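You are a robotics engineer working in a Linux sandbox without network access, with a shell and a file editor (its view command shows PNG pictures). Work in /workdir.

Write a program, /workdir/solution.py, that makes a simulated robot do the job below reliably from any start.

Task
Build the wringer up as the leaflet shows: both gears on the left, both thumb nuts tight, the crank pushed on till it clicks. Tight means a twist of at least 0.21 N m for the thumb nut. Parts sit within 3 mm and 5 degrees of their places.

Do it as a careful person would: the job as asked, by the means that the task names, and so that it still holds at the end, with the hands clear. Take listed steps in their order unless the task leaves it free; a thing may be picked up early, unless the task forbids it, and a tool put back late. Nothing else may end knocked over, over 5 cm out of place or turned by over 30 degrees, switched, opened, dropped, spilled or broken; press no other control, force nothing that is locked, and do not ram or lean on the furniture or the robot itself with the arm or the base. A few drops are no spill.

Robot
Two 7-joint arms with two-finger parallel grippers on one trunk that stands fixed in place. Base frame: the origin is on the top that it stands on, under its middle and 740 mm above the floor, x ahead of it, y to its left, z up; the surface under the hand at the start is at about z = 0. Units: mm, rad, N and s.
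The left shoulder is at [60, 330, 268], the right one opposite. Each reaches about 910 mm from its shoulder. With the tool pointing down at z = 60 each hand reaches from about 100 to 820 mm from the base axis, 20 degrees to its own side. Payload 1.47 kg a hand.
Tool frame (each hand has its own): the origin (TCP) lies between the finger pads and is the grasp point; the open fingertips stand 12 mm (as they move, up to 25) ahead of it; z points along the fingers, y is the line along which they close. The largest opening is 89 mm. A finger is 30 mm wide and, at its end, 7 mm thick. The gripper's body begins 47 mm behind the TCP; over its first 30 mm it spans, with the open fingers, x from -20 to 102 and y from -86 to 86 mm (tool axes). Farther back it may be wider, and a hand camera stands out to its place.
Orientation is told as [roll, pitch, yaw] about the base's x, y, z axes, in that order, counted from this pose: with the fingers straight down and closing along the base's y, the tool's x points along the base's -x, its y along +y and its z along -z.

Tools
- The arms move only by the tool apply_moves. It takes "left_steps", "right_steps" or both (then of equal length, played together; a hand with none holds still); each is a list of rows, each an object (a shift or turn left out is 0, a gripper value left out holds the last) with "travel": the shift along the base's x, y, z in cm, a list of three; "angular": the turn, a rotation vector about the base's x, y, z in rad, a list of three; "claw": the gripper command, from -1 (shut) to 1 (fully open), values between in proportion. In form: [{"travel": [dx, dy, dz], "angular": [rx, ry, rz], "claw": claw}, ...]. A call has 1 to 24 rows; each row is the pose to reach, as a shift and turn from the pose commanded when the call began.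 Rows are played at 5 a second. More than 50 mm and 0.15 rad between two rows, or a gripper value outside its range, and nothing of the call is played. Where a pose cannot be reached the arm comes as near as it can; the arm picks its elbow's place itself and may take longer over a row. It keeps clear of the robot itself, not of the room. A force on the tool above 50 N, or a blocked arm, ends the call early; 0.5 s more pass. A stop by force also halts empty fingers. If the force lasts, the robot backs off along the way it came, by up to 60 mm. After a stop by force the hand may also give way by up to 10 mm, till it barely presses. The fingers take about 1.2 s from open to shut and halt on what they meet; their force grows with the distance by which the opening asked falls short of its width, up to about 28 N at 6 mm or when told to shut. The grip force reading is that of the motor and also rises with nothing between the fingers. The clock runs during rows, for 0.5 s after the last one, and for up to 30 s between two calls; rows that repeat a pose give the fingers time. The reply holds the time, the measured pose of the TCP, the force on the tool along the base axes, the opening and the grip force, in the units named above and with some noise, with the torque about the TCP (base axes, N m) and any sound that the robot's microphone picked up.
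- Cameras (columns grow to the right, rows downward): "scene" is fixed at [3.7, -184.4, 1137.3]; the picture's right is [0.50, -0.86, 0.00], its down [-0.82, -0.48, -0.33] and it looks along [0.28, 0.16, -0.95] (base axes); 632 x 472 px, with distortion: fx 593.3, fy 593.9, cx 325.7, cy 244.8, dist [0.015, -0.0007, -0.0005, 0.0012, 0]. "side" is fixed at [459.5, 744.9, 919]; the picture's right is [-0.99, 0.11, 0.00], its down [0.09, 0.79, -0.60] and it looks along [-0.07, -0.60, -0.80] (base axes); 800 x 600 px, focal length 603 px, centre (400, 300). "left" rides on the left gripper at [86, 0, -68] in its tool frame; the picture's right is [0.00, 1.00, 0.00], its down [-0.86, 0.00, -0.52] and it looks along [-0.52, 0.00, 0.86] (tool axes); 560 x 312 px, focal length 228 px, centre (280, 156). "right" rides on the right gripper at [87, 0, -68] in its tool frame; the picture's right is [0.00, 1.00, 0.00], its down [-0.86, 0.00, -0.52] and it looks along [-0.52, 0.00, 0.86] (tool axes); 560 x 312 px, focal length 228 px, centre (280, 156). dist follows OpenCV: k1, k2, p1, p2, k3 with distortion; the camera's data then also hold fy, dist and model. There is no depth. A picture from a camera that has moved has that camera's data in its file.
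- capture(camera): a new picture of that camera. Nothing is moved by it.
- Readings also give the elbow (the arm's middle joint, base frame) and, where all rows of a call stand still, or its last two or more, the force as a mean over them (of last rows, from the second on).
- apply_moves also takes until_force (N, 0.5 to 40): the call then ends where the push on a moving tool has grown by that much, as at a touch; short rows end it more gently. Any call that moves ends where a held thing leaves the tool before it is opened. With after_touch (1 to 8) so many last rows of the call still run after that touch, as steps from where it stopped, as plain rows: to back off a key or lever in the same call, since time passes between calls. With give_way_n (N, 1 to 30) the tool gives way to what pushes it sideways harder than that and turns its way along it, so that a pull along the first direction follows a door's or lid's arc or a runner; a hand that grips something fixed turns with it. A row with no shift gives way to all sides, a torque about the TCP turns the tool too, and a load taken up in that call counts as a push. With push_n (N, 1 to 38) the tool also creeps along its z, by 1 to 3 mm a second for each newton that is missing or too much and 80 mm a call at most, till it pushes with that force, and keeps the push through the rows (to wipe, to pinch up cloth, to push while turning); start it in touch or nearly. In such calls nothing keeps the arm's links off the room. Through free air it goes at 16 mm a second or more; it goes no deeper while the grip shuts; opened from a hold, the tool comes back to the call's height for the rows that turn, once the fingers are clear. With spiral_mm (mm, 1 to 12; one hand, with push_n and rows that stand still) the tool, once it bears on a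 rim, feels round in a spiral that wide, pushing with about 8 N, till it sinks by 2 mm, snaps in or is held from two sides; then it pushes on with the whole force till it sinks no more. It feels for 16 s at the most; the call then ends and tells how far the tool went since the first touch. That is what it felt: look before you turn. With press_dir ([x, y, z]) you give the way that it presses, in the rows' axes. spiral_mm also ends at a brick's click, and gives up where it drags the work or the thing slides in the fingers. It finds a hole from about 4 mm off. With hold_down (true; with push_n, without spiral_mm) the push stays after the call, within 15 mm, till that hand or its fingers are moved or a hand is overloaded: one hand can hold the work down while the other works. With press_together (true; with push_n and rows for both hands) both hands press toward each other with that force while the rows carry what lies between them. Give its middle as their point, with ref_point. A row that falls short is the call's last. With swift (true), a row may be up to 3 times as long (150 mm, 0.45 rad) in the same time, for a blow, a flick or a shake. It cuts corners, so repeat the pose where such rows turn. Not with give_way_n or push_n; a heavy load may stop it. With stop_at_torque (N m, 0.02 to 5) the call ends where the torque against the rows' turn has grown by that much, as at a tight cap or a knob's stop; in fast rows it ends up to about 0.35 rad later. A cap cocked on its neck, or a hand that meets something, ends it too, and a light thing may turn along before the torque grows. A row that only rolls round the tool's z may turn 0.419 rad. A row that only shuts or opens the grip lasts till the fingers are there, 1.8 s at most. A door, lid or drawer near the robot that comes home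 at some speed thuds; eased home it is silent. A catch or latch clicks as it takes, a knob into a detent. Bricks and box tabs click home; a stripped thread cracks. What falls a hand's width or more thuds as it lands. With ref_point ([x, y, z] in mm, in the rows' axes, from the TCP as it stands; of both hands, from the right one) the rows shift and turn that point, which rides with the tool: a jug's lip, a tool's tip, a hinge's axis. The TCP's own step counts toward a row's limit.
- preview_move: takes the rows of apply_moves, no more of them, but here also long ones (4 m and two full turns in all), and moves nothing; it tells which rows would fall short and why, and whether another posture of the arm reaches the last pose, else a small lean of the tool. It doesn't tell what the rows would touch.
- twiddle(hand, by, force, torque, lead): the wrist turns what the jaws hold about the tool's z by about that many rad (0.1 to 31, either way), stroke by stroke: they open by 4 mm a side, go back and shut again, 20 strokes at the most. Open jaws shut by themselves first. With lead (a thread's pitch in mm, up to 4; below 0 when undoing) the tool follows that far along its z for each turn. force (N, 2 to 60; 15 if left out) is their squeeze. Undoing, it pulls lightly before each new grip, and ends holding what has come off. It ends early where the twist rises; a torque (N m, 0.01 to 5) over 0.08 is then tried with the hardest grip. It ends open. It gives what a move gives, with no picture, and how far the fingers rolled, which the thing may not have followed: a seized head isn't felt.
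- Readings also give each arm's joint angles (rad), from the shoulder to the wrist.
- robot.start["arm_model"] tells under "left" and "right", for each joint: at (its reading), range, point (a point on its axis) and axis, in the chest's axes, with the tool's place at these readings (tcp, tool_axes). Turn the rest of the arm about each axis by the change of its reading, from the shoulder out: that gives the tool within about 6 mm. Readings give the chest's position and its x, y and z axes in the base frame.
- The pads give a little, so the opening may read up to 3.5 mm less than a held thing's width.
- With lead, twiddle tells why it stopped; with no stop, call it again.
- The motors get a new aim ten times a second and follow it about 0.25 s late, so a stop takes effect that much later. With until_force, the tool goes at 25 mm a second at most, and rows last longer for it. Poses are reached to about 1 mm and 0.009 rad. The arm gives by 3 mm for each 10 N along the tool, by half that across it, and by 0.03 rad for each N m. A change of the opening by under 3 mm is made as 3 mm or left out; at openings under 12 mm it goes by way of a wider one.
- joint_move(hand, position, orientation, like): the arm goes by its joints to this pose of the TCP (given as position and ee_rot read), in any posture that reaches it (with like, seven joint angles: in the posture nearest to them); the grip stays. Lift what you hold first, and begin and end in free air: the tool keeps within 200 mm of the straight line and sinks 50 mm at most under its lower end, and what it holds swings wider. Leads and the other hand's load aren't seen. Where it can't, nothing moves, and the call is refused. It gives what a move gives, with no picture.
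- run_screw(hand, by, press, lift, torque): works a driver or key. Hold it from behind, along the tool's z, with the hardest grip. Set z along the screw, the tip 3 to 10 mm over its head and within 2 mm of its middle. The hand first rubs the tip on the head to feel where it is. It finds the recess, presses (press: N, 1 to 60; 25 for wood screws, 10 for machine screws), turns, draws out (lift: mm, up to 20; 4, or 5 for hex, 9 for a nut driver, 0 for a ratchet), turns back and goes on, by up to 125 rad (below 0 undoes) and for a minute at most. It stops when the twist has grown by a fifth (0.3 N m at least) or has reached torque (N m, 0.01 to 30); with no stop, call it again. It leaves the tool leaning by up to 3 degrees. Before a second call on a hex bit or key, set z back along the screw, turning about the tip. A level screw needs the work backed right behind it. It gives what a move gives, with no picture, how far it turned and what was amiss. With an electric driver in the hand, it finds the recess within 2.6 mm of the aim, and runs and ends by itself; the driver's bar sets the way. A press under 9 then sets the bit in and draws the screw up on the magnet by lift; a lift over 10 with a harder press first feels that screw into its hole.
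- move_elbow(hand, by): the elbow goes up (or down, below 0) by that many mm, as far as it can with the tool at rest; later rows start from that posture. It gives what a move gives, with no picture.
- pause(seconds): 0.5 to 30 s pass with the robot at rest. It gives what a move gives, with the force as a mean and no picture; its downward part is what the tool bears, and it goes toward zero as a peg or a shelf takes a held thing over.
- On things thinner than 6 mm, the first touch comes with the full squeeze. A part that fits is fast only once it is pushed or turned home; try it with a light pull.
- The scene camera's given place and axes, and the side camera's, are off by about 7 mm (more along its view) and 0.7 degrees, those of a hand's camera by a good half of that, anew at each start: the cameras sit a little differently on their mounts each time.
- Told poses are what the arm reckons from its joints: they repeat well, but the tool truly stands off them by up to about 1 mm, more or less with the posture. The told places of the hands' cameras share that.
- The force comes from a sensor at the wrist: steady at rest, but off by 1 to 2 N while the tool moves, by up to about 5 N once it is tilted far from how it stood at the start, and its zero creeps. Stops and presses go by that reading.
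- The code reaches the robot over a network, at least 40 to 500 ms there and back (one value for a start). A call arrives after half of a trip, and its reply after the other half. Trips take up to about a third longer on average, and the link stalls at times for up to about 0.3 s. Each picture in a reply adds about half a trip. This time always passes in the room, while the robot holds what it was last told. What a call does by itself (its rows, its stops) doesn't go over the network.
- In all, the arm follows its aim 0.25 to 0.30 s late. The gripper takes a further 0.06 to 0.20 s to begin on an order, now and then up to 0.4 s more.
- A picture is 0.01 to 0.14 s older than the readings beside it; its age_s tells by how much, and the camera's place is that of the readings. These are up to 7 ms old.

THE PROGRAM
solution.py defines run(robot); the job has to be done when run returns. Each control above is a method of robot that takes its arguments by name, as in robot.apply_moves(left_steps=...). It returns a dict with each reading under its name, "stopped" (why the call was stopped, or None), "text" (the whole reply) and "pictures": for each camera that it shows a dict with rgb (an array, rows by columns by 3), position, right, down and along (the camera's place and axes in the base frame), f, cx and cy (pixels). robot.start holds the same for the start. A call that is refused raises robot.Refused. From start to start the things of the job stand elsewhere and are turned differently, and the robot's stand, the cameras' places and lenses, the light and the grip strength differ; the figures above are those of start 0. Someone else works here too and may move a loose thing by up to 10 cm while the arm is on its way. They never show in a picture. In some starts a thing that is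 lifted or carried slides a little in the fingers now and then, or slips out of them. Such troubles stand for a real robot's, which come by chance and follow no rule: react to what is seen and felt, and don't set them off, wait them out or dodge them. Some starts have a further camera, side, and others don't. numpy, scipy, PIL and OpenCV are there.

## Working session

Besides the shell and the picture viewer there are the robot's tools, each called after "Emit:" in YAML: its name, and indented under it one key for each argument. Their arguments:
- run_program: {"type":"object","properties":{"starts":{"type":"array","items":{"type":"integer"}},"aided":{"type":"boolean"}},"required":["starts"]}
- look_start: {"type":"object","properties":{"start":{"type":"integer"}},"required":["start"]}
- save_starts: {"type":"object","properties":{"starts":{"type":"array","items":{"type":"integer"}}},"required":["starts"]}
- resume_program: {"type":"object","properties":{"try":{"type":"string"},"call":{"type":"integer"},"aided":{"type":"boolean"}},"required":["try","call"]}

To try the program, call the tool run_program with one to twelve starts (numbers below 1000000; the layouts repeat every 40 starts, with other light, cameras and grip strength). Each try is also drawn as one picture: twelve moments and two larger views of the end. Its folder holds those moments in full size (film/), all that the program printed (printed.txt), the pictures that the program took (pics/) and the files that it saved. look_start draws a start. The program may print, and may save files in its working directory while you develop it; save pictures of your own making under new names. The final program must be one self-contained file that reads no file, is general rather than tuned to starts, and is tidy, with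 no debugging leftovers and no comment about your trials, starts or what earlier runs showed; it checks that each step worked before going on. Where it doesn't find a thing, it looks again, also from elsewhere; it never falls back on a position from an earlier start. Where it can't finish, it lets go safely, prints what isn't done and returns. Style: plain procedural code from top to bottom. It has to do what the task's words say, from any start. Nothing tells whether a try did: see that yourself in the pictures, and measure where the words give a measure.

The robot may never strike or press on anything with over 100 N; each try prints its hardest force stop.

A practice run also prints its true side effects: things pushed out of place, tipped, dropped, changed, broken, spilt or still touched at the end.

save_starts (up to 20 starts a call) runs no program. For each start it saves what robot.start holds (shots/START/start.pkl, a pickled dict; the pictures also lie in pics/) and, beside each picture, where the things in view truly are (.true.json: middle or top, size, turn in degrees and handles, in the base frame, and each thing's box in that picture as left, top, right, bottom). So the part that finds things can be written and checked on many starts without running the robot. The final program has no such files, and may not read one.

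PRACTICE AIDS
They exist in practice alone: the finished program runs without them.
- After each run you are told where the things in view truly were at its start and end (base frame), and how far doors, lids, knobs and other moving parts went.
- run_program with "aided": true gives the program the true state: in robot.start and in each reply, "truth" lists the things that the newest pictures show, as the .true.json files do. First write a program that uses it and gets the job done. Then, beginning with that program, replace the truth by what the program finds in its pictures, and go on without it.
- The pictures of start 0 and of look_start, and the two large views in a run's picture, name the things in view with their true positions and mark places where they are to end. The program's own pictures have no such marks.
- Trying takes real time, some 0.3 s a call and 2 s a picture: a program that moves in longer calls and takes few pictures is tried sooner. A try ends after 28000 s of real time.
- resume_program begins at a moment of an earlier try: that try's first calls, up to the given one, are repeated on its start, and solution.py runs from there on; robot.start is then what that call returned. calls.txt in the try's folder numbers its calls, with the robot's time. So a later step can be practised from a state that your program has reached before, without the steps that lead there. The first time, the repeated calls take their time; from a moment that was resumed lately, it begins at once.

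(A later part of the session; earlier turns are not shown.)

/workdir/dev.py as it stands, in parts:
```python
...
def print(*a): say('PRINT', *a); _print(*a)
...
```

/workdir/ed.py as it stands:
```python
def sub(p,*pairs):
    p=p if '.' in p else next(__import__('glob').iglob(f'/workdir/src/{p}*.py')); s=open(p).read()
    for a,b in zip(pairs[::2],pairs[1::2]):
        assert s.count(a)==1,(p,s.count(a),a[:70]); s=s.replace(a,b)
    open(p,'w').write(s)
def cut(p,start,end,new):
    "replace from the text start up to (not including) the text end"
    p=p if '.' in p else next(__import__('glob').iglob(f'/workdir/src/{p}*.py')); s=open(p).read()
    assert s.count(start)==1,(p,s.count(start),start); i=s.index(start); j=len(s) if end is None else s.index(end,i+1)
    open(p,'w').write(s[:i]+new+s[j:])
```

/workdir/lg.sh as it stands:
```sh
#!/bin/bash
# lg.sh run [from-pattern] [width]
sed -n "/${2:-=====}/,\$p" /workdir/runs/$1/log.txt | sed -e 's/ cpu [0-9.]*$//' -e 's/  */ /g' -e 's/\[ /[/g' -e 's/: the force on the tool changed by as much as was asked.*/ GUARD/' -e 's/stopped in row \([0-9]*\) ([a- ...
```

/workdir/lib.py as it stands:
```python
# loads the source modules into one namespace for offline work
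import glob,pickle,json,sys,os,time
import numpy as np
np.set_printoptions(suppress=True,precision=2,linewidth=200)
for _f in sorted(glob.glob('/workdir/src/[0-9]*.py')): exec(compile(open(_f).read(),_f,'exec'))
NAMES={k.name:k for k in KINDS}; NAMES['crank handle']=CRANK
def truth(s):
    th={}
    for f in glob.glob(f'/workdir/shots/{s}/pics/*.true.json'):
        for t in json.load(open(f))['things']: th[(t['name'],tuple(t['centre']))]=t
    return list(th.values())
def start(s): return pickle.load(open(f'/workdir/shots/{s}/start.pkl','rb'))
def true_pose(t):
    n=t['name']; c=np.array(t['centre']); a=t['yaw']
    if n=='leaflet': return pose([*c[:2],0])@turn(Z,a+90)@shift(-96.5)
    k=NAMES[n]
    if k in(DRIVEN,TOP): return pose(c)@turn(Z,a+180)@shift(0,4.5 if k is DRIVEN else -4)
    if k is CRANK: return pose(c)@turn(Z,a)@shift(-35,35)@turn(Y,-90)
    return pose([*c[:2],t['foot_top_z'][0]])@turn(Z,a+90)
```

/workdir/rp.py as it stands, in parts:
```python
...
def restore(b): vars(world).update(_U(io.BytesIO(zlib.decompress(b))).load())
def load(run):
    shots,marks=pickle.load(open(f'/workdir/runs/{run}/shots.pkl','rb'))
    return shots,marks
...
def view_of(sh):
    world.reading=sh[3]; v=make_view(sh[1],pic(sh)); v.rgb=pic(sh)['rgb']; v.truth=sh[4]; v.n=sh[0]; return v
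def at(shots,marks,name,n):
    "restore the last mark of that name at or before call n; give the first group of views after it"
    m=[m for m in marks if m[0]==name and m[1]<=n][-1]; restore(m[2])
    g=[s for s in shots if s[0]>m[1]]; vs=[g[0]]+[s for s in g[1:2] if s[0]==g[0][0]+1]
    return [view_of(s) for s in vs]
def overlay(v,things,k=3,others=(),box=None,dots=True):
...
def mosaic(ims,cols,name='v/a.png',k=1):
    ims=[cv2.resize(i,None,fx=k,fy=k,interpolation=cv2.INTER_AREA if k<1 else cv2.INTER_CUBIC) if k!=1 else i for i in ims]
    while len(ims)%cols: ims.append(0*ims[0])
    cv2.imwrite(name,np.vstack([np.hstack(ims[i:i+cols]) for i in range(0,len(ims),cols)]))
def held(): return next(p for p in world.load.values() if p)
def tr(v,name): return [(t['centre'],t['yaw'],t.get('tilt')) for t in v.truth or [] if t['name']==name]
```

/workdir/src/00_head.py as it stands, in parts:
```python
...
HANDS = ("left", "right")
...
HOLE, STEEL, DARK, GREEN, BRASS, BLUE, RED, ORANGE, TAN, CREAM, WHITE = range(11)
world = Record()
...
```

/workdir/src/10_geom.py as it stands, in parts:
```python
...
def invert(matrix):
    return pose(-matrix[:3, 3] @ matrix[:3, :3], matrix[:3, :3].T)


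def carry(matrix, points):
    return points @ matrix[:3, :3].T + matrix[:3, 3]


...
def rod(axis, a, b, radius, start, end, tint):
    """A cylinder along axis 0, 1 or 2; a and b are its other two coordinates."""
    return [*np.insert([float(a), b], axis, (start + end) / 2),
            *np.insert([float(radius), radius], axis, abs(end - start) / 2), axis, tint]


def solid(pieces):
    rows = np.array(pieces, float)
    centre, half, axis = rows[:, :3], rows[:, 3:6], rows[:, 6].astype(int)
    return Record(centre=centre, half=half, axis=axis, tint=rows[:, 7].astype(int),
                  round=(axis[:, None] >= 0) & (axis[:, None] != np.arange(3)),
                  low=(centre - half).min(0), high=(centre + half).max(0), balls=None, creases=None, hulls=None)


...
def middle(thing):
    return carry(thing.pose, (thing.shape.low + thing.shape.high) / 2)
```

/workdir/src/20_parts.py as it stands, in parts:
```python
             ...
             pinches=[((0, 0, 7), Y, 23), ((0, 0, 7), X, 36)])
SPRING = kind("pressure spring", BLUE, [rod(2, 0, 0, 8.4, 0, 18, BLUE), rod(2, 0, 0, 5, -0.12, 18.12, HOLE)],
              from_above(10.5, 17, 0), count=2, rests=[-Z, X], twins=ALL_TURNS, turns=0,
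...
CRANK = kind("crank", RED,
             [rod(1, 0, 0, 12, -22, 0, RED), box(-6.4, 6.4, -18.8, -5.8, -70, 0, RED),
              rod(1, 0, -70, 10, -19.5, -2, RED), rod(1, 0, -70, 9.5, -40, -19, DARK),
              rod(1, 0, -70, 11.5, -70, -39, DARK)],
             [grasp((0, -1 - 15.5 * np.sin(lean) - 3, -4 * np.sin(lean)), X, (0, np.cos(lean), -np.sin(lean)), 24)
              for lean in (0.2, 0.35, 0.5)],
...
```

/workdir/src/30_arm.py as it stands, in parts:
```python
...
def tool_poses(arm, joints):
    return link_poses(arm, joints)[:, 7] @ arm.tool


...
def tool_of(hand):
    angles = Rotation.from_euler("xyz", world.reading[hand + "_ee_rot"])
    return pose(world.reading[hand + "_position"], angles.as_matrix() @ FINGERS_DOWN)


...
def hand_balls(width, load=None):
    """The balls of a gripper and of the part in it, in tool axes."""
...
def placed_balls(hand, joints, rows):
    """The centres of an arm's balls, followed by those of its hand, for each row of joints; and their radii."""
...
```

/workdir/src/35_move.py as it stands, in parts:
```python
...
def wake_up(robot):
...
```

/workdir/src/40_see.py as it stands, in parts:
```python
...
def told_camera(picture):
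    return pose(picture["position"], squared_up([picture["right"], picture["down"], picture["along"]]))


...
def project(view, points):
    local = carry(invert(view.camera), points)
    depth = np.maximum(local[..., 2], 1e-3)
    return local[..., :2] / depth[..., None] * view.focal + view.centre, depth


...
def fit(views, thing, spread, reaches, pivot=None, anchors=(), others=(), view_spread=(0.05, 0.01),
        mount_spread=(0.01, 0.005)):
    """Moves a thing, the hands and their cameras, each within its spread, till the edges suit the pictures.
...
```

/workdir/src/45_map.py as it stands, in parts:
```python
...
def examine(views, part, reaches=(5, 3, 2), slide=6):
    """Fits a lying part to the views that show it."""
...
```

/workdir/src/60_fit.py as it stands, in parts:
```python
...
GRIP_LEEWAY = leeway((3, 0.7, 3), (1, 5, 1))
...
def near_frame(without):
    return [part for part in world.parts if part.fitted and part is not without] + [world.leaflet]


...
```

```bash
cd /workdir && ./lg.sh 012_start12 "===== left spring" 230 | grep -v "preview every" | head -64; grep -c REFUSED runs/012*/log.txt; grep END runs/012*/log.txt
```

```text
[396 779] ===== left spring
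[397 784] route none
[409 813] pick_up pressure spring right sup 0.85 moved [-0.1 -0.3 -0.1] width 16.3 cost 0.0 lean 0
[415 824] mg 1 sup 0.80 change [6.3 0.2 -5.9 0. -7.4 -0. ] at [-6.7 109.5 206.2 11.3 -0. 179.5] ERR [-5.5 -0.4 -5.8] yaw -160.0 tilt 0
[419 839] post_watcher ['left', 'right'] cam [-0. 215. 45.]
[422 840] mg 2 sup 0.58 change [-6.2 -0.2 7.1 -0.3 -0.5 -0.1] at [6.5 110.3 170.8 -0.9 0.7 -179.8] ERR [1.6 0.4 0.9] yaw -159.0 tilt 7
[426 844] mg 2 sup 0.65 change [1.8 0.9 0.5 0.4 -6.1 -0.2] at [-1.2 109.5 164.5 9.7 0.7 179.2] ERR [0.7 -0.3 0.6] yaw -160.0 tilt 8
[428 849] insert at [-0.6 109.9 143.1 0.1 0.1 -179.8] F [-1.1, -1.7, 4.6]
[434 855] inspect [0.3 0.7 -1.5] [-0.3 -2.8 -0. ] sup 0.91 ERR [-0.1 -0. -1.4] yaw -157.0 tilt 3
[434 855] ===== right spring
[445 875] pick_up pressure spring right sup 0.93 moved [0.7 -0.3 -0.1] width 16.3 cost 0.2 lean 0
[449 880] mg 1 sup 0.68 change [7.3 0.5 -5.4 0.1 -8. 0. ] at [-6.6 -110.7 206.1 12.2 0.1 179.6] ERR [-4.2 -0.6 -5.2] yaw -57.0 tilt 0
[452 891] post_watcher ['left', 'right'] cam [0. 215. 46.]
[455 892] mg 2 sup 0.46 change [-5.3 0.7 6.2 0.3 2.3 -0. ] at [5.2 -110.3 169.9 -3.5 0.6 179.9] ERR [1. -1. -0.3] yaw -58.0 tilt 8
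[459 896] mg 2 sup 0.47 change [-0.4 0.1 -0. -0.1 0.6 -0. ] at [1.1 -109.7 164.1 -1. -0.2 179.9] ERR [1.1 -0.5 -0.1] yaw -57.0 tilt 6
[461 900] insert at [0.1 -110.1 141.6 -0.2 -0.1 179.9] F [0.4, -0.8, 1.8]
[467 906] inspect [-0.8 0.6 -1.3] [-1.2 -2.5 -0. ] sup 0.92 ERR [-0.1 -0. -0.6] yaw -58.0 tilt 6
[467 906] ===== top bar
[477 925] pick_up top bar right sup 0.99 moved [0.1 0.2 -0.2] width 55.9 cost 0.2 lean 0
[482 936] mg 1 sup 0.99 change [0.1 0.1 -0.3 0.2 -0.1 0.1] at [1.2 -0.8 211.1 0.3 -0.2 0.2] ERR [0.3 0.3 0. ] yaw -90.0 tilt 1
[485 952] post_watcher ['left', 'right'] cam [215. -2. 45.]
[488 953] mg 2 sup 0.91 change [0.3 -0.6 0.5 0. -0. -0. ] at [-0.5 0.4 189. -0.1 0.3 0.2] ERR [0.6 -0.4 -0. ] yaw -90.0 tilt 0
[490 957] insert at [0.7 0.6 161.3 0.3 -0.1 0.2] F [1.1, -1.0, 2.2]
[496 963] inspect [-0.2 0.6 1. ] [0. 0. 0.1] sup 0.95 ERR [-0.1 -0.2 -0.1] yaw -90.0 tilt 0
[496 963] ===== left thumb nut
[508 991] pick_up thumb nut left sup 0.74 moved [-0.1 -0.5 -0.1] width 27.1 cost 0.3 lean 0
[511 995] mg 1 sup 0.87 change [-0.3 -0.5 -0.5 -0.2 1.5 0. ] at [20.7 109.8 213.1 -1.9 0.3 150.1] ERR [0.5 0. -0.2] yaw -28.0 tilt 0
[516 1011] post_watcher ['right', 'left'] cam [-215. -0. 45.]
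[519 1013] mg 2 sup 0.84 change [-0.5 -0.1 0. 0.2 0.9 -0. ] at [20.2 109.8 188.3 -1.3 0.3 149.9] ERR [1.1 -0. -0.1] yaw -28.0 tilt 2
[521 1016] insert at [20.5 110.2 180.2 -0.2 0.4 150. ] F [1.9, 0.4, -1.0]
[522 1016] twiddle left [360.3, 159.7, 204.2] [0.4, 0.0, -0.1] 41.2 | fingers rolled: 18.378 / strokes: 7
[523 1082] twiddle left [360.2, 159.6, 200.8] [0.5, 0.4, -0.3] 41.2 | fingers rolled: 15.882 / strokes: 6
[524 1144] twiddle left [360.2, 159.8, 199.5] [0.0, 0.2, -0.4] 41.2 | fingers rolled: 5.76 / strokes: 4 / stopped: the twist at the wrist rose to the torque asked for
[530 1187] inspect [0.6 0. 0.3] [2. -0.5 0. ] sup 0.69 ERR [0.5 -0. -1. ] yaw -158.0 tilt 0
[530 1187] ===== right thumb nut
[530 1187] plan_relay True
[537 1214] am right [130.8, -249.0, 111.7] [2.0, 0.9, -1.0] 38.4 | right hand out of reach, approached as far as the arm can: row 1 (row 1: the arm would meet the robot's body; short by 5.0 mm and 0.0 rad)
[537 1215] PRINT right thumb nut: the fingers met something on their way to the thumb nut
[538 1216] ===== right thumb nut
[548 1240] identify 1 views at [115. -249.6]: thumb nut 0.96 [116.9 -248.7 6.6] up [0. -0. 1.]
[548 1240] find_again thumb nut
[548 1240] plan_relay True
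[555 1267] am right [130.5, -249.3, 109.6] [1.5, 1.0, -1.0] 37.6 | right hand out of reach, approached as far as the arm can: row 1 (row 1: the arm would meet the robot's body; short by 4.0 mm and 0.0 rad)
[555 1269] PRINT right thumb nut: the fingers met something on their way to the thumb nut
[556 1270] ===== right thumb nut
[566 1293] identify 1 views at [115. -249.6]: thumb nut 0.91 [116.9 -248.4 6.6] up [-0. -0. 1.]
[566 1293] find_again thumb nut
[566 1293] plan_relay True
[572 1322] am right [130.9, -248.4, 110.0] [1.7, 0.9, -1.3] 37.6 | right hand out of reach, approached as far as the arm can: row 1 (row 1: the arm would meet the robot's body; short by 3.0 mm and 0.0 rad)
[572 1323] PRINT right thumb nut: the fingers met something on their way to the thumb nut
[573 1324] ===== right thumb nut
[583 1350] identify 1 views at [115. -249.6]: thumb nut 0.96 [116.8 -248.8 6.6] up [-0. -0. 1.]
[583 1350] find_again thumb nut
[583 1350] plan_relay True
[590 1381] am right [130.3, -248.5, 110.4] [1.3, 0.8, -0.9] 37.6 | right hand out of reach, approached as far as the arm can: row 1 (row 1: the arm would meet the robot's body; short by 3.0 mm and 0.0 rad)
[590 1383] PRINT right thumb nut: the fingers met something on their way to the thumb nut
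[591 1384] ===== right thumb nut
[600 1405] identify 1 views at [115. -249.6]: thumb nut 0.87 [116.8 -248.5 6.7] up [-0. -0. 1.]
[600 1405] find_again thumb nut
[600 1405] plan_relay True
[607 1432] am right [130.4, -248.5, 109.7] [1.2, 0.8, -1.0] 37.9 | right hand out of reach, approached as far as the arm can: row 1 (row 1: the arm would meet the robot's body; short by 4.0 mm and 0.0 rad)
[607 1434] PRINT right thumb nut: the fingers met something on their way to the thumb nut
[612 1448] END real 1395
runs/012_start0/log.txt:4
runs/012_start10/log.txt:5
runs/012_start12/log.txt:1
runs/012_start8/log.txt:5
runs/012_start0/log.txt:[697 1246] END real 1235 cpu 229
runs/012_start10/log.txt:[326 597] END real 595 cpu 127
runs/012_start12/log.txt:[612 1448] END real 1395 cpu 301
runs/012_start8/log.txt:[595 1401] END real 1309 cpu 164
```

```bash
cd /workdir && cat > x1.py <<'E'
from rp import *
import lib
ims=[]
def crop(v,c,r=45,k=4):
    p=project(v,np.array(c,float))[0]; M=np.array([[k,0,k*(r-p[0])],[0,k,k*(r-p[1])]]); im=cv2.warpAffine(v.rgb[...,::-1],M,(2*r*k,2*r*k),flags=cv2.INTER_CUBIC)
    return (255*(im/255.)**.6).astype(np.uint8)
for run,ns in (('012_start8',(372,378,422)),('012_start0',(451,459,518)),('012_start12',(413,420,432))):
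  sh,mk=load(run)
  for n in ns:
    vs=at(sh,mk,'measure_grip' if n!=ns[-1] else 'inspect',n)
    for v in vs[:2 if n==ns[1] else 1]:
        c=max(tr(v,'pressure spring') or tr(vs[-1],'pressure spring'),key=lambda t:t[0][2])[0]; ims.append(crop(v,c))
mosaic(ims,4)
E
python3 x1.py
```

```text
(no output)
```

View /workdir/v/a.png

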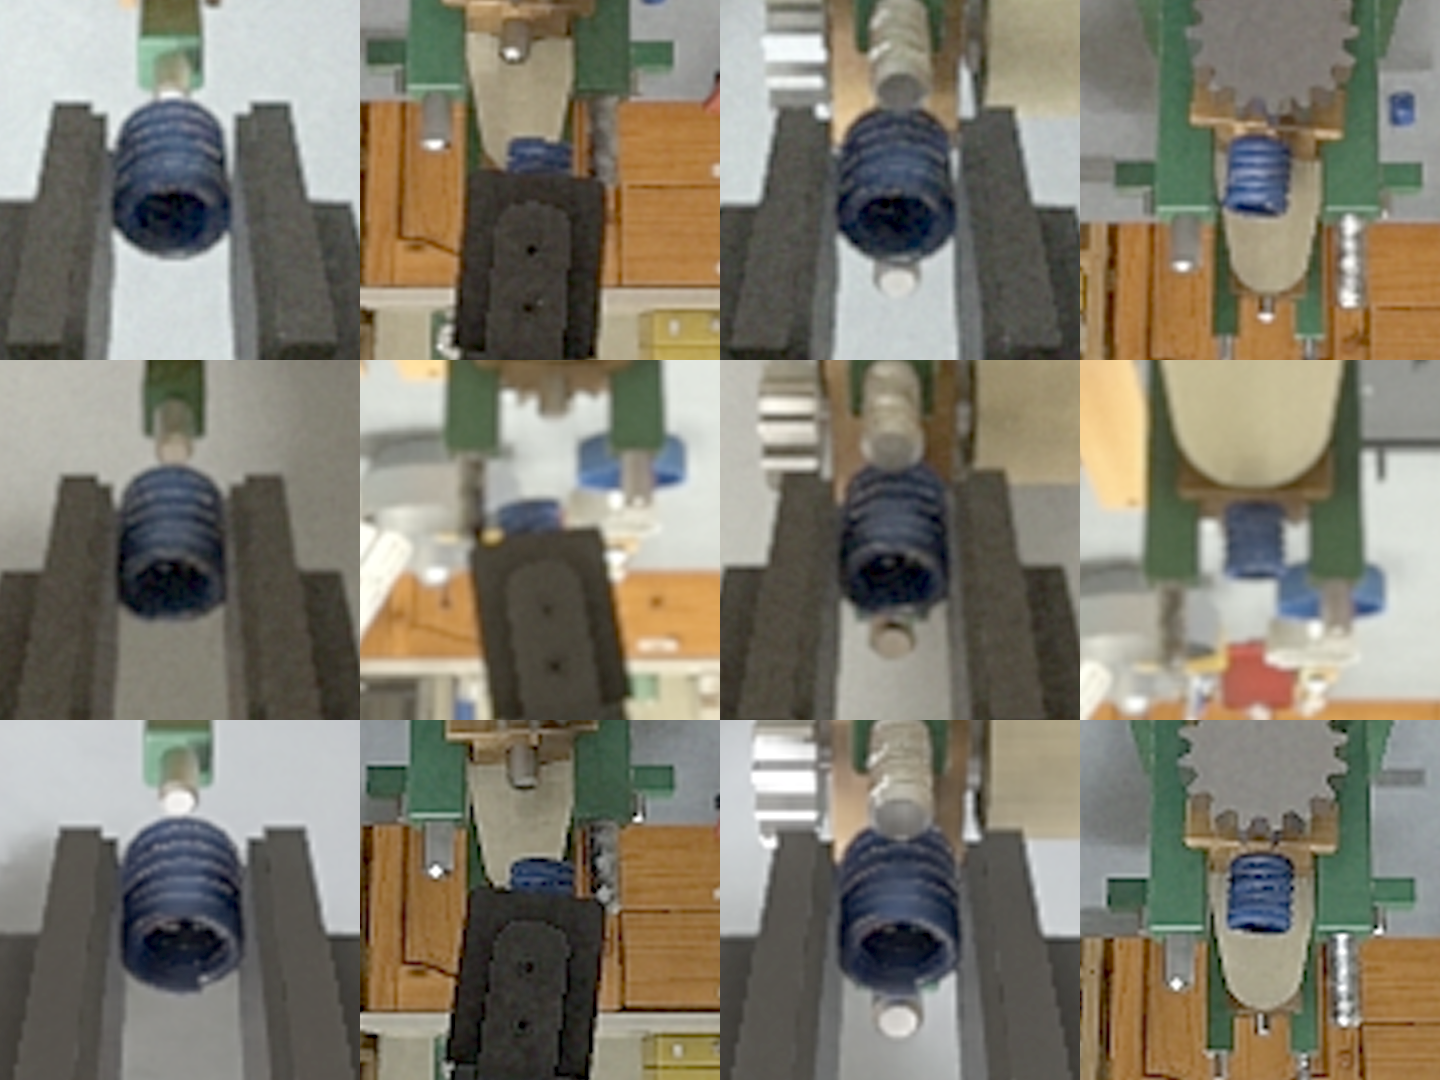

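```bash
cd /workdir && cat > x1.py <<'E'
from rp import *
import lib
data=[]
for run,ns in (('012_start8',(372,436)),('012_start0',(451,545)),('012_start12',(413,447))):
  sh,mk=load(run)
  for n in ns:
    vs=at(sh,mk,'measure_grip',n); p=held(); data.append((vs,p.grip.copy(),p.hand,world.frame,near_frame(p),tool_of(p.hand),max(tr(vs[0],'pressure spring'),key=lambda t:t[0][2])[0]))
for name,pcs in dict(old=[rod(2,0,0,8.4,0,18,BLUE),rod(2,0,0,5,-.12,18.12,HOLE)],
   a=[rod(2,0,0,8.2,1.2,16.8,BLUE),rod(2,0,0,5,1.08,16.92,HOLE)],
   b=[rod(2,0,0,8.2,1.8,16.5,BLUE),rod(2,0,0,5,1.68,16.62,HOLE)],
   c=[rod(2,0,0,8.2,1.8,16.5,BLUE)], d=[rod(2,0,0,8,2.5,16.5,BLUE)], e=[rod(2,0,0,8,1.5,15.5,BLUE)]).items():
    out=[]
    for vs,grip,h,fr,oth,tool,c in data:
        p=Record(shape=solid(pcs),pose=tool@grip,hand=h)
        r=fit(vs,p,GRIP_LEEWAY*[.3,1,.3,1,.3,1],(3,3,2),tool,[fr],oth,(.7,.1),(.3,.03)); r2=fit(vs,p,GRIP_LEEWAY,(7,4,3,2),tool,[fr],oth,(.7,.1),(.3,.03))
        out.append(f"{r.support:.2f}/{r2.support:.2f} {(carry(r.pose,9*Z)-c).round(1)} {(carry(r2.pose,9*Z)-c).round(0)}")
    print(name,' | '.join(out).replace('  ',' '))
ims=[]
for run in ('012_start0','012_start8','012_start10','012_start12'):
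    sh,mk=load(run); restore(mk[-1][2]); p=next(p for p in world.parts if p.kind is CRANK)
    c=[s for s in sh if s[0]<130]; 
    def d(s): 
        cam=told_camera(s[2]); l=carry(invert(cam),middle(p)); return np.linalg.norm(l)+ (1e3 if l[2]<0 or abs(l[1]/l[2])>.35 or abs(l[0]/l[2])>.8 else 0)
    for s in sorted(c,key=d)[:2]:
        v=view_of(s); examine([v],p); print(run,round(p.support,2),middle(p).round(1),tr(v,'crank handle')); ims.append(overlay(v,[p],4,box=(400,400)))
mosaic(ims,4)
E
python3 x1.py
```

```text
old 0.50/0.52 [-1.1 1.3 0. ] [-4. 1. -5.] | 0.45/0.45 [-1.7 0.9 0.3] [-3. 1. -1.] | 0.40/0.42 [-1.9 0.7 0.1] [-4. 1. -3.] | 0.49/0.51 [-1.9 0.5 -0.9] [-4. 1. -5.] | 0.55/0.80 [-1.6 -0.5 0.2] [-6. -0. -6.] | 0.22/0.68 [ 2.2 -0.5 -0.5] [-4. -1. -5.]
a 0.60/0.69 [-0.6 1.2 -1. ] [-2. 1. -4.] | 0.51/0.60 [-1.1 1. -0.3] [-3. 1. -2.] | 0.69/0.71 [-1.6 0.8 -1. ] [-3. 1. -3.] | 0.58/0.68 [-1.3 0.7 -1.6] [-3. 1. -4.] | 0.79/0.81 [-1.1 -0.5 -0.6] [-2. -0. -2.] | 0.69/0.71 [ 0.3 -0.8 -0.4] [-0. -1. -1.]
b 0.65/0.68 [-0.2 1.1 -0.9] [-1. 1. -2.] | 0.60/0.58 [-0.8 0.9 -0.3] [-1. 1. -1.] | 0.69/0.69 [-1.1 0.8 -0.7] [-2. 1. -1.] | 0.68/0.71 [-1.  0.6 -1.6] [-2. 1. -3.] | 0.79/0.79 [-0.2 -0.4 0.1] [-0. -0. 0.] | 0.77/0.74 [ 1.1 -0.6 0.2] [ 1. -1. 0.]
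c 0.64/0.68 [-0.2 1.2 -1. ] [-1. 1. -2.] | 0.60/0.57 [-0.8 0.9 -0.3] [-1. 1. -1.] | 0.69/0.70 [-1.1 0.8 -0.7] [-2. 1. -2.] | 0.69/0.68 [-1.  0.6 -1.7] [-2. 1. -3.] | 0.79/0.78 [-0.3 -0.3 0.1] [-0. -0. 0.] | 0.76/0.73 [ 1. -0.6 0.1] [ 1. -1. 0.]
d 0.72/0.71 [ 0.6 1.1 -0.4] [ 1. 1. -1.] | 0.58/0.54 [0.1 1. 0.1] [1. 1. 1.] | 0.72/0.74 [-0.2 0.8 -0.3] [1. 1. 1.] | 0.65/0.64 [-0.2 0.4 -1.4] [ 0. 0. -1.] | 0.79/0.81 [ 0.7 -0.1 0.7] [ 2. -0. 2.] | 0.71/0.77 [ 1.8 -0.4 0.3] [ 4. -1. 3.]
e 0.70/0.71 [ 0.1 1. -0. ] [0. 1. 0.] | 0.56/0.58 [-0.4 0.9 0.4] [0. 1. 2.] | 0.65/0.72 [-0.7 0.8 0. ] [0. 1. 1.] | 0.66/0.65 [-0.7 0.5 -1.2] [ 0. 0. -0.] | 0.63/0.81 [-0.2 -0.2 0.1] [ 2. -0. 3.] | 0.60/0.77 [ 1.1 -0.4 0.4] [ 3. -1. 3.]
012_start0 0.54 [589.1 391.6  11.6] [([589.0, 391.0, 12.0], -10.0, 90)]
012_start0 0.82 [588.2 391.3  11.6] [([589.0, 391.0, 12.0], -10.0, 90)]
012_start8 0.74 [588.2 127.3  11.6] [([588.0, 127.0, 12.0], 35.0, 90)]
012_start8 0.82 [588.3 127.4  11.5] [([588.0, 127.0, 12.0], 35.0, 90)]
012_start10 0.72 [589.5 291.7  11.7] [([589.0, 292.0, 12.0], -25.0, 90)]
012_start10 0.65 [588.4 291.5  11.7] [([589.0, 292.0, 12.0], -25.0, 90)]
012_start12 0.75 [570.1 433.8  11.6] [([570.0, 434.0, 12.0], -12.0, 90)]
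012_start12 0.72 [570.4 433.8  11.5] [([570.0, 434.0, 12.0], -12.0, 90)]
```

View /workdir/v/a.png

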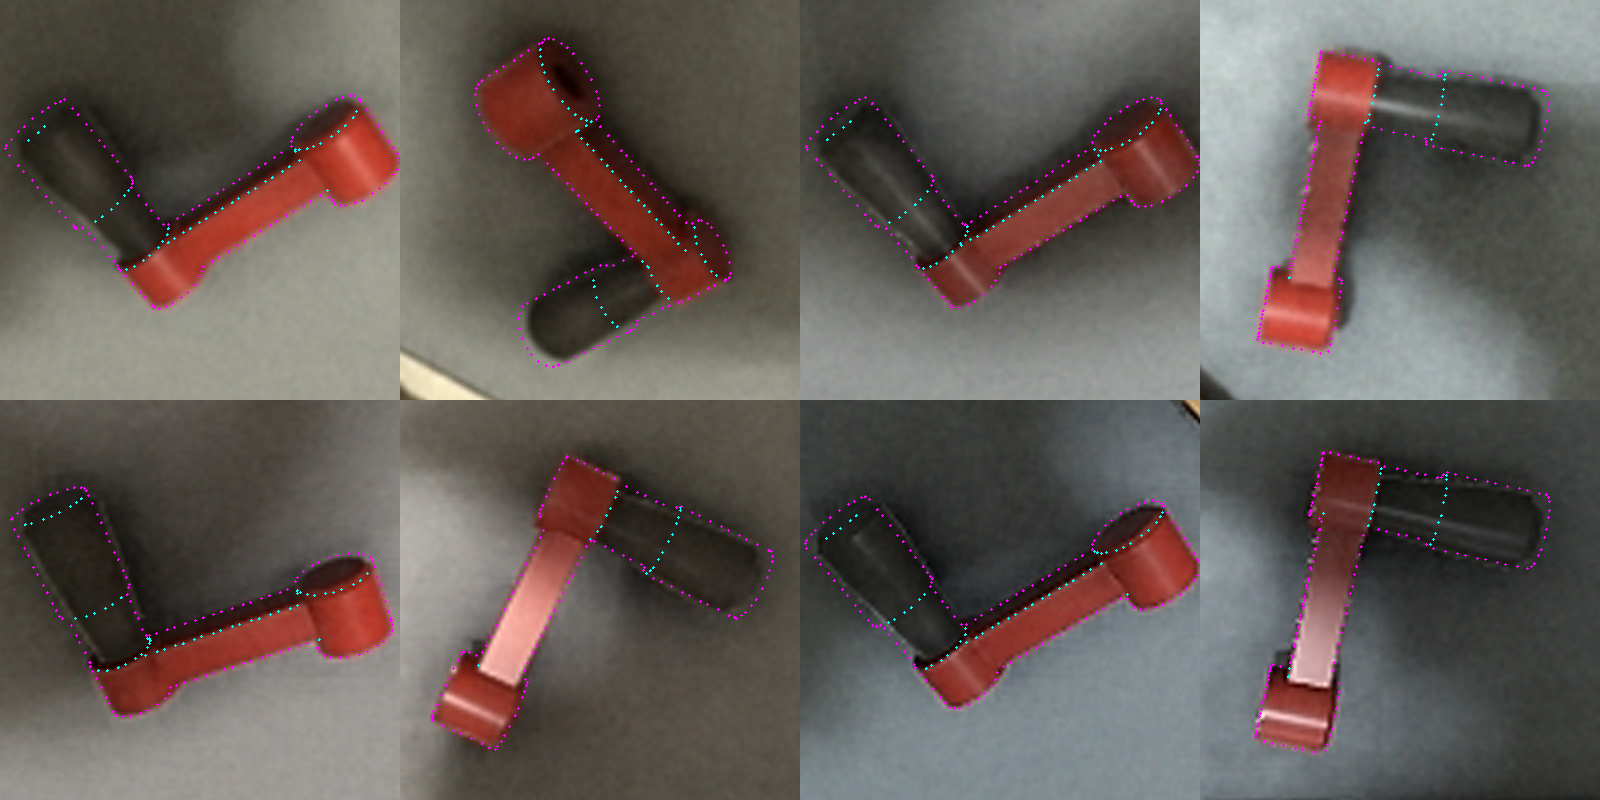

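```bash
cd /workdir && python3 - <<'E'
from ed import *
sub('20','[rod(2, 0, 0, 8.4, 0, 18, BLUE), rod(2, 0, 0, 5, -0.12, 18.12, HOLE)]','[rod(2, 0, 0, 8.2, 1.8, 16.2, BLUE), rod(2, 0, 0, 6.2, 0, 18, BLUE)]',
'''rod(1, 0, -70, 9.5, -40, -19, DARK),
              rod(1, 0, -70, 11.5, -70, -39, DARK)]''','''rod(1, 0, -70, 8.6, -32, -19, DARK),
              rod(1, 0, -70, 9.9, -45, -31, DARK), rod(1, 0, -70, 11, -66, -44, DARK),
              rod(1, 0, -70, 7.5, -70, -65, DARK)]''')
E
cat > x2.py <<'E'
from rp import *
st=start(0); wake_up(Record(start=st))
for J in ([-.87,-.55,0,2.05,0,1.63,.68],[1.4,-.5,-2.4,2.0,0,1.6,0],[1.4,-.3,-2.4,2.0,0,1.2,0],[1.3,-.35,-2.0,2.0,0,1.2,0],[1.0,-.4,-1.9,1.9,0.3,1.2,0],[1.2,-.3,-2.1,1.8,0.3,1.2,0.7],[1.2,-.3,-2.1,1.8,-0.3,1.2,0.7],[1.5,-.3,-2.5,1.8,0,1.2,0.7]):
  for h in HANDS:
    P,r=placed_balls(h,np.array([J]),hand_balls(89)); T=tool_poses(world.arms[h],np.array([J]))[0]
    print(J,h,'tool',T[:3,3].round(),T[:3,2].round(1),'lo',(P[0]-r[:,None]).min(0).round(),'hi',(P[0]+r[:,None]).max(0).round(),'lobe',P[0,7].round(),'elbow',P[0,13].round())
E
python3 x2.py; python3 x1.py | tail -8
```

```text
[-0.87, -0.55, 0, 2.05, 0, 1.63, 0.68] left tool [258. 564. 401.] [ 0.  0. -1.] lo [-96. 186. -90.] hi [346. 672. 694.] lobe [112. 286. 268.] elbow [ -2. 241. 530.]
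[-0.87, -0.55, 0, 2.05, 0, 1.63, 0.68] right tool [ 258. -564.  401.] [ 0. -0. -1.] lo [ -96. -671.  -90.] hi [ 346. -186.  694.] lobe [ 112. -286.  268.] elbow [  -2. -241.  530.]
[1.4, -0.5, -2.4, 2.0, 0, 1.6, 0] left tool [260. 581. 113.] [-0.2 -0.8 -0.6] lo [-66. 262. -90.] hi [348. 813. 556.] lobe [ -7. 319. 268.] elbow [ 71. 492. 501.]
[1.4, -0.5, -2.4, 2.0, 0, 1.6, 0] right tool [ 260. -581.  113.] [-0.2  0.8 -0.6] lo [ -66. -813.  -90.] hi [ 348. -261.  556.] lobe [  -7. -318.  268.] elbow [  70. -491.  501.]
[1.4, -0.3, -2.4, 2.0, 0, 1.2, 0] left tool [311. 692. 140.] [ 0.  -0.3 -0.9] lo [-64. 262. -90.] hi [386. 820. 583.] lobe [ -7. 319. 268.] elbow [ 79. 443. 528.]
[1.4, -0.3, -2.4, 2.0, 0, 1.2, 0] right tool [ 311. -691.  140.] [ 0.   0.3 -0.9] lo [ -64. -820.  -90.] hi [ 386. -261.  583.] lobe [  -7. -318.  268.] elbow [  79. -443.  528.]
[1.3, -0.35, -2.0, 2.0, 0, 1.2, 0] left tool [416. 604. 175.] [ 0.  -0.4 -0.9] lo [-65. 255. -90.] hi [500. 739. 583.] lobe [ -6. 312. 268.] elbow [ 75. 443. 528.]
[1.3, -0.35, -2.0, 2.0, 0, 1.2, 0] right tool [ 416. -604.  175.] [ 0.   0.4 -0.9] lo [ -65. -739.  -90.] hi [ 500. -255.  583.] lobe [  -6. -312.  268.] elbow [  75. -443.  528.]
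[1.0, -0.4, -1.9, 1.9, 0.3, 1.2, 0] left tool [412. 677. 247.] [ 0.4 -0.4 -0.8] lo [-64. 236. -90.] hi [460. 828. 584.] lobe [  3. 293. 268.] elbow [ 37. 450. 524.]
[1.0, -0.4, -1.9, 1.9, 0.3, 1.2, 0] right tool [ 412. -677.  247.] [ 0.4  0.4 -0.8] lo [ -64. -828.  -90.] hi [ 460. -236.  584.] lobe [   3. -293.  268.] elbow [  37. -450.  524.]
[1.2, -0.3, -2.1, 1.8, 0.3, 1.2, 0.7] left tool [424. 706. 269.] [ 0.4 -0.3 -0.9] lo [-63. 248. -90.] hi [477. 833. 606.] lobe [ -3. 305. 268.] elbow [ 66. 436. 531.]
[1.2, -0.3, -2.1, 1.8, 0.3, 1.2, 0.7] right tool [ 424. -706.  269.] [ 0.4  0.3 -0.9] lo [ -63. -833.  -90.] hi [ 477. -248.  606.] lobe [  -3. -305.  268.] elbow [  66. -435.  531.]
[1.2, -0.3, -2.1, 1.8, -0.3, 1.2, 0.7] left tool [332. 776. 239.] [-0.  0. -1.] lo [-63. 248. -90.] hi [422. 883. 606.] lobe [ -3. 305. 268.] elbow [ 66. 436. 531.]
[1.2, -0.3, -2.1, 1.8, -0.3, 1.2, 0.7] right tool [ 332. -776.  239.] [-0. -0. -1.] lo [ -63. -883.  -90.] hi [ 422. -248.  606.] lobe [  -3. -305.  268.] elbow [  66. -435.  531.]
[1.5, -0.3, -2.5, 1.8, 0, 1.2, 0.7] left tool [338. 761. 201.] [ 0.1 -0.2 -1. ] lo [-65. 262. -90.] hi [419. 881. 588.] lobe [ -8. 325. 268.] elbow [ 87. 444. 527.]
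[1.5, -0.3, -2.5, 1.8, 0, 1.2, 0.7] right tool [ 338. -761.  201.] [ 0.1  0.2 -1. ] lo [ -65. -881.  -90.] hi [ 419. -262.  588.] lobe [  -8. -325.  268.] elbow [  87. -443.  527.]
012_start0 0.57 [588.6 391.7  11.6] [([589.0, 391.0, 12.0], -10.0, 90)]
012_start0 0.87 [588.  391.3  11.6] [([589.0, 391.0, 12.0], -10.0, 90)]
012_start8 0.76 [587.9 127.1  11.6] [([588.0, 127.0, 12.0], 35.0, 90)]
012_start8 0.83 [588.  127.2  11.5] [([588.0, 127.0, 12.0], 35.0, 90)]
012_start10 0.72 [589.1 291.9  11.7] [([589.0, 292.0, 12.0], -25.0, 90)]
012_start10 0.68 [588.2 291.7  11.7] [([589.0, 292.0, 12.0], -25.0, 90)]
012_start12 0.76 [569.7 433.9  11.6] [([570.0, 434.0, 12.0], -12.0, 90)]
012_start12 0.74 [570.  433.9  11.5] [([570.0, 434.0, 12.0], -12.0, 90)]
```

```bash
cd /workdir && cat > x2.py <<'E'
from rp import *
st=start(0); wake_up(Record(start=st))
for J in ([1.3,-.15,-2.0,1.75,0,1.75,.7],[1.3,-.15,-2.0,1.6,0,1.9,.7],[1.3,-.15,-1.9,1.6,0,1.6,.7],[1.3,-.15,-1.9,1.5,0,1.9,.7],[1.3,-.2,-1.8,1.5,-.2,1.7,.7],[1.3,-.2,-1.8,1.5,-.2,1.7,0]):
    h='right';P,r=placed_balls(h,np.array([J]),hand_balls(89)); T=tool_poses(world.arms[h],np.array([J]))[0]
    print(J,h,'tool',T[:3,3].round(),T[:3,2].round(1),T[:3,0].round(1),'lo',(P[0]-r[:,None])[20:].min(0).round(),'hi',(P[0]+r[:,None]).max(0).round(),'lobe',P[0,7].round(),'elbow',P[0,13].round())
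E
python3 x2.py
```

```text
[1.3, -0.15, -2.0, 1.75, 0, 1.75, 0.7] right tool [ 355. -585.  294.] [-0.2  0.4 -0.9] [ 0.1 -0.9 -0.4] lo [ 234. -719.  270.] hi [ 457. -255.  643.] lobe [  -6. -312.  268.] elbow [  90. -391.  543.]
[1.3, -0.15, -2.0, 1.6, 0, 1.9, 0.7] right tool [ 348. -589.  346.] [-0.2  0.4 -0.9] [ 0.1 -0.9 -0.4] lo [ 226. -723.  322.] hi [ 450. -255.  665.] lobe [  -6. -312.  268.] elbow [  90. -391.  543.]
[1.3, -0.15, -1.9, 1.6, 0, 1.6, 0.7] right tool [ 435. -603.  354.] [-0.   0.2 -1. ] [ 0.3 -0.9 -0.2] lo [ 249. -721.  339.] hi [ 521. -255.  667.] lobe [  -6. -312.  268.] elbow [  92. -387.  544.]
[1.3, -0.15, -1.9, 1.5, 0, 1.9, 0.7] right tool [ 384. -573.  384.] [-0.2  0.3 -0.9] [ 0.3 -0.9 -0.3] lo [ 241. -697.  364.] hi [ 481. -255.  688.] lobe [  -6. -312.  268.] elbow [  92. -387.  544.]
[1.3, -0.2, -1.8, 1.5, -0.2, 1.7, 0.7] right tool [ 423. -615.  384.] [-0.1  0.  -1. ] [ 0.3 -0.9 -0.1] lo [ 256. -721.  367.] hi [ 513. -255.  683.] lobe [  -6. -312.  268.] elbow [  89. -396.  542.]
[1.3, -0.2, -1.8, 1.5, -0.2, 1.7, 0] right tool [ 423. -615.  384.] [-0.1  0.  -1. ] [ 0.9 -0.5 -0.1] lo [ 256. -697.  370.] hi [ 527. -255.  683.] lobe [  -6. -312.  268.] elbow [  89. -396.  542.]
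```

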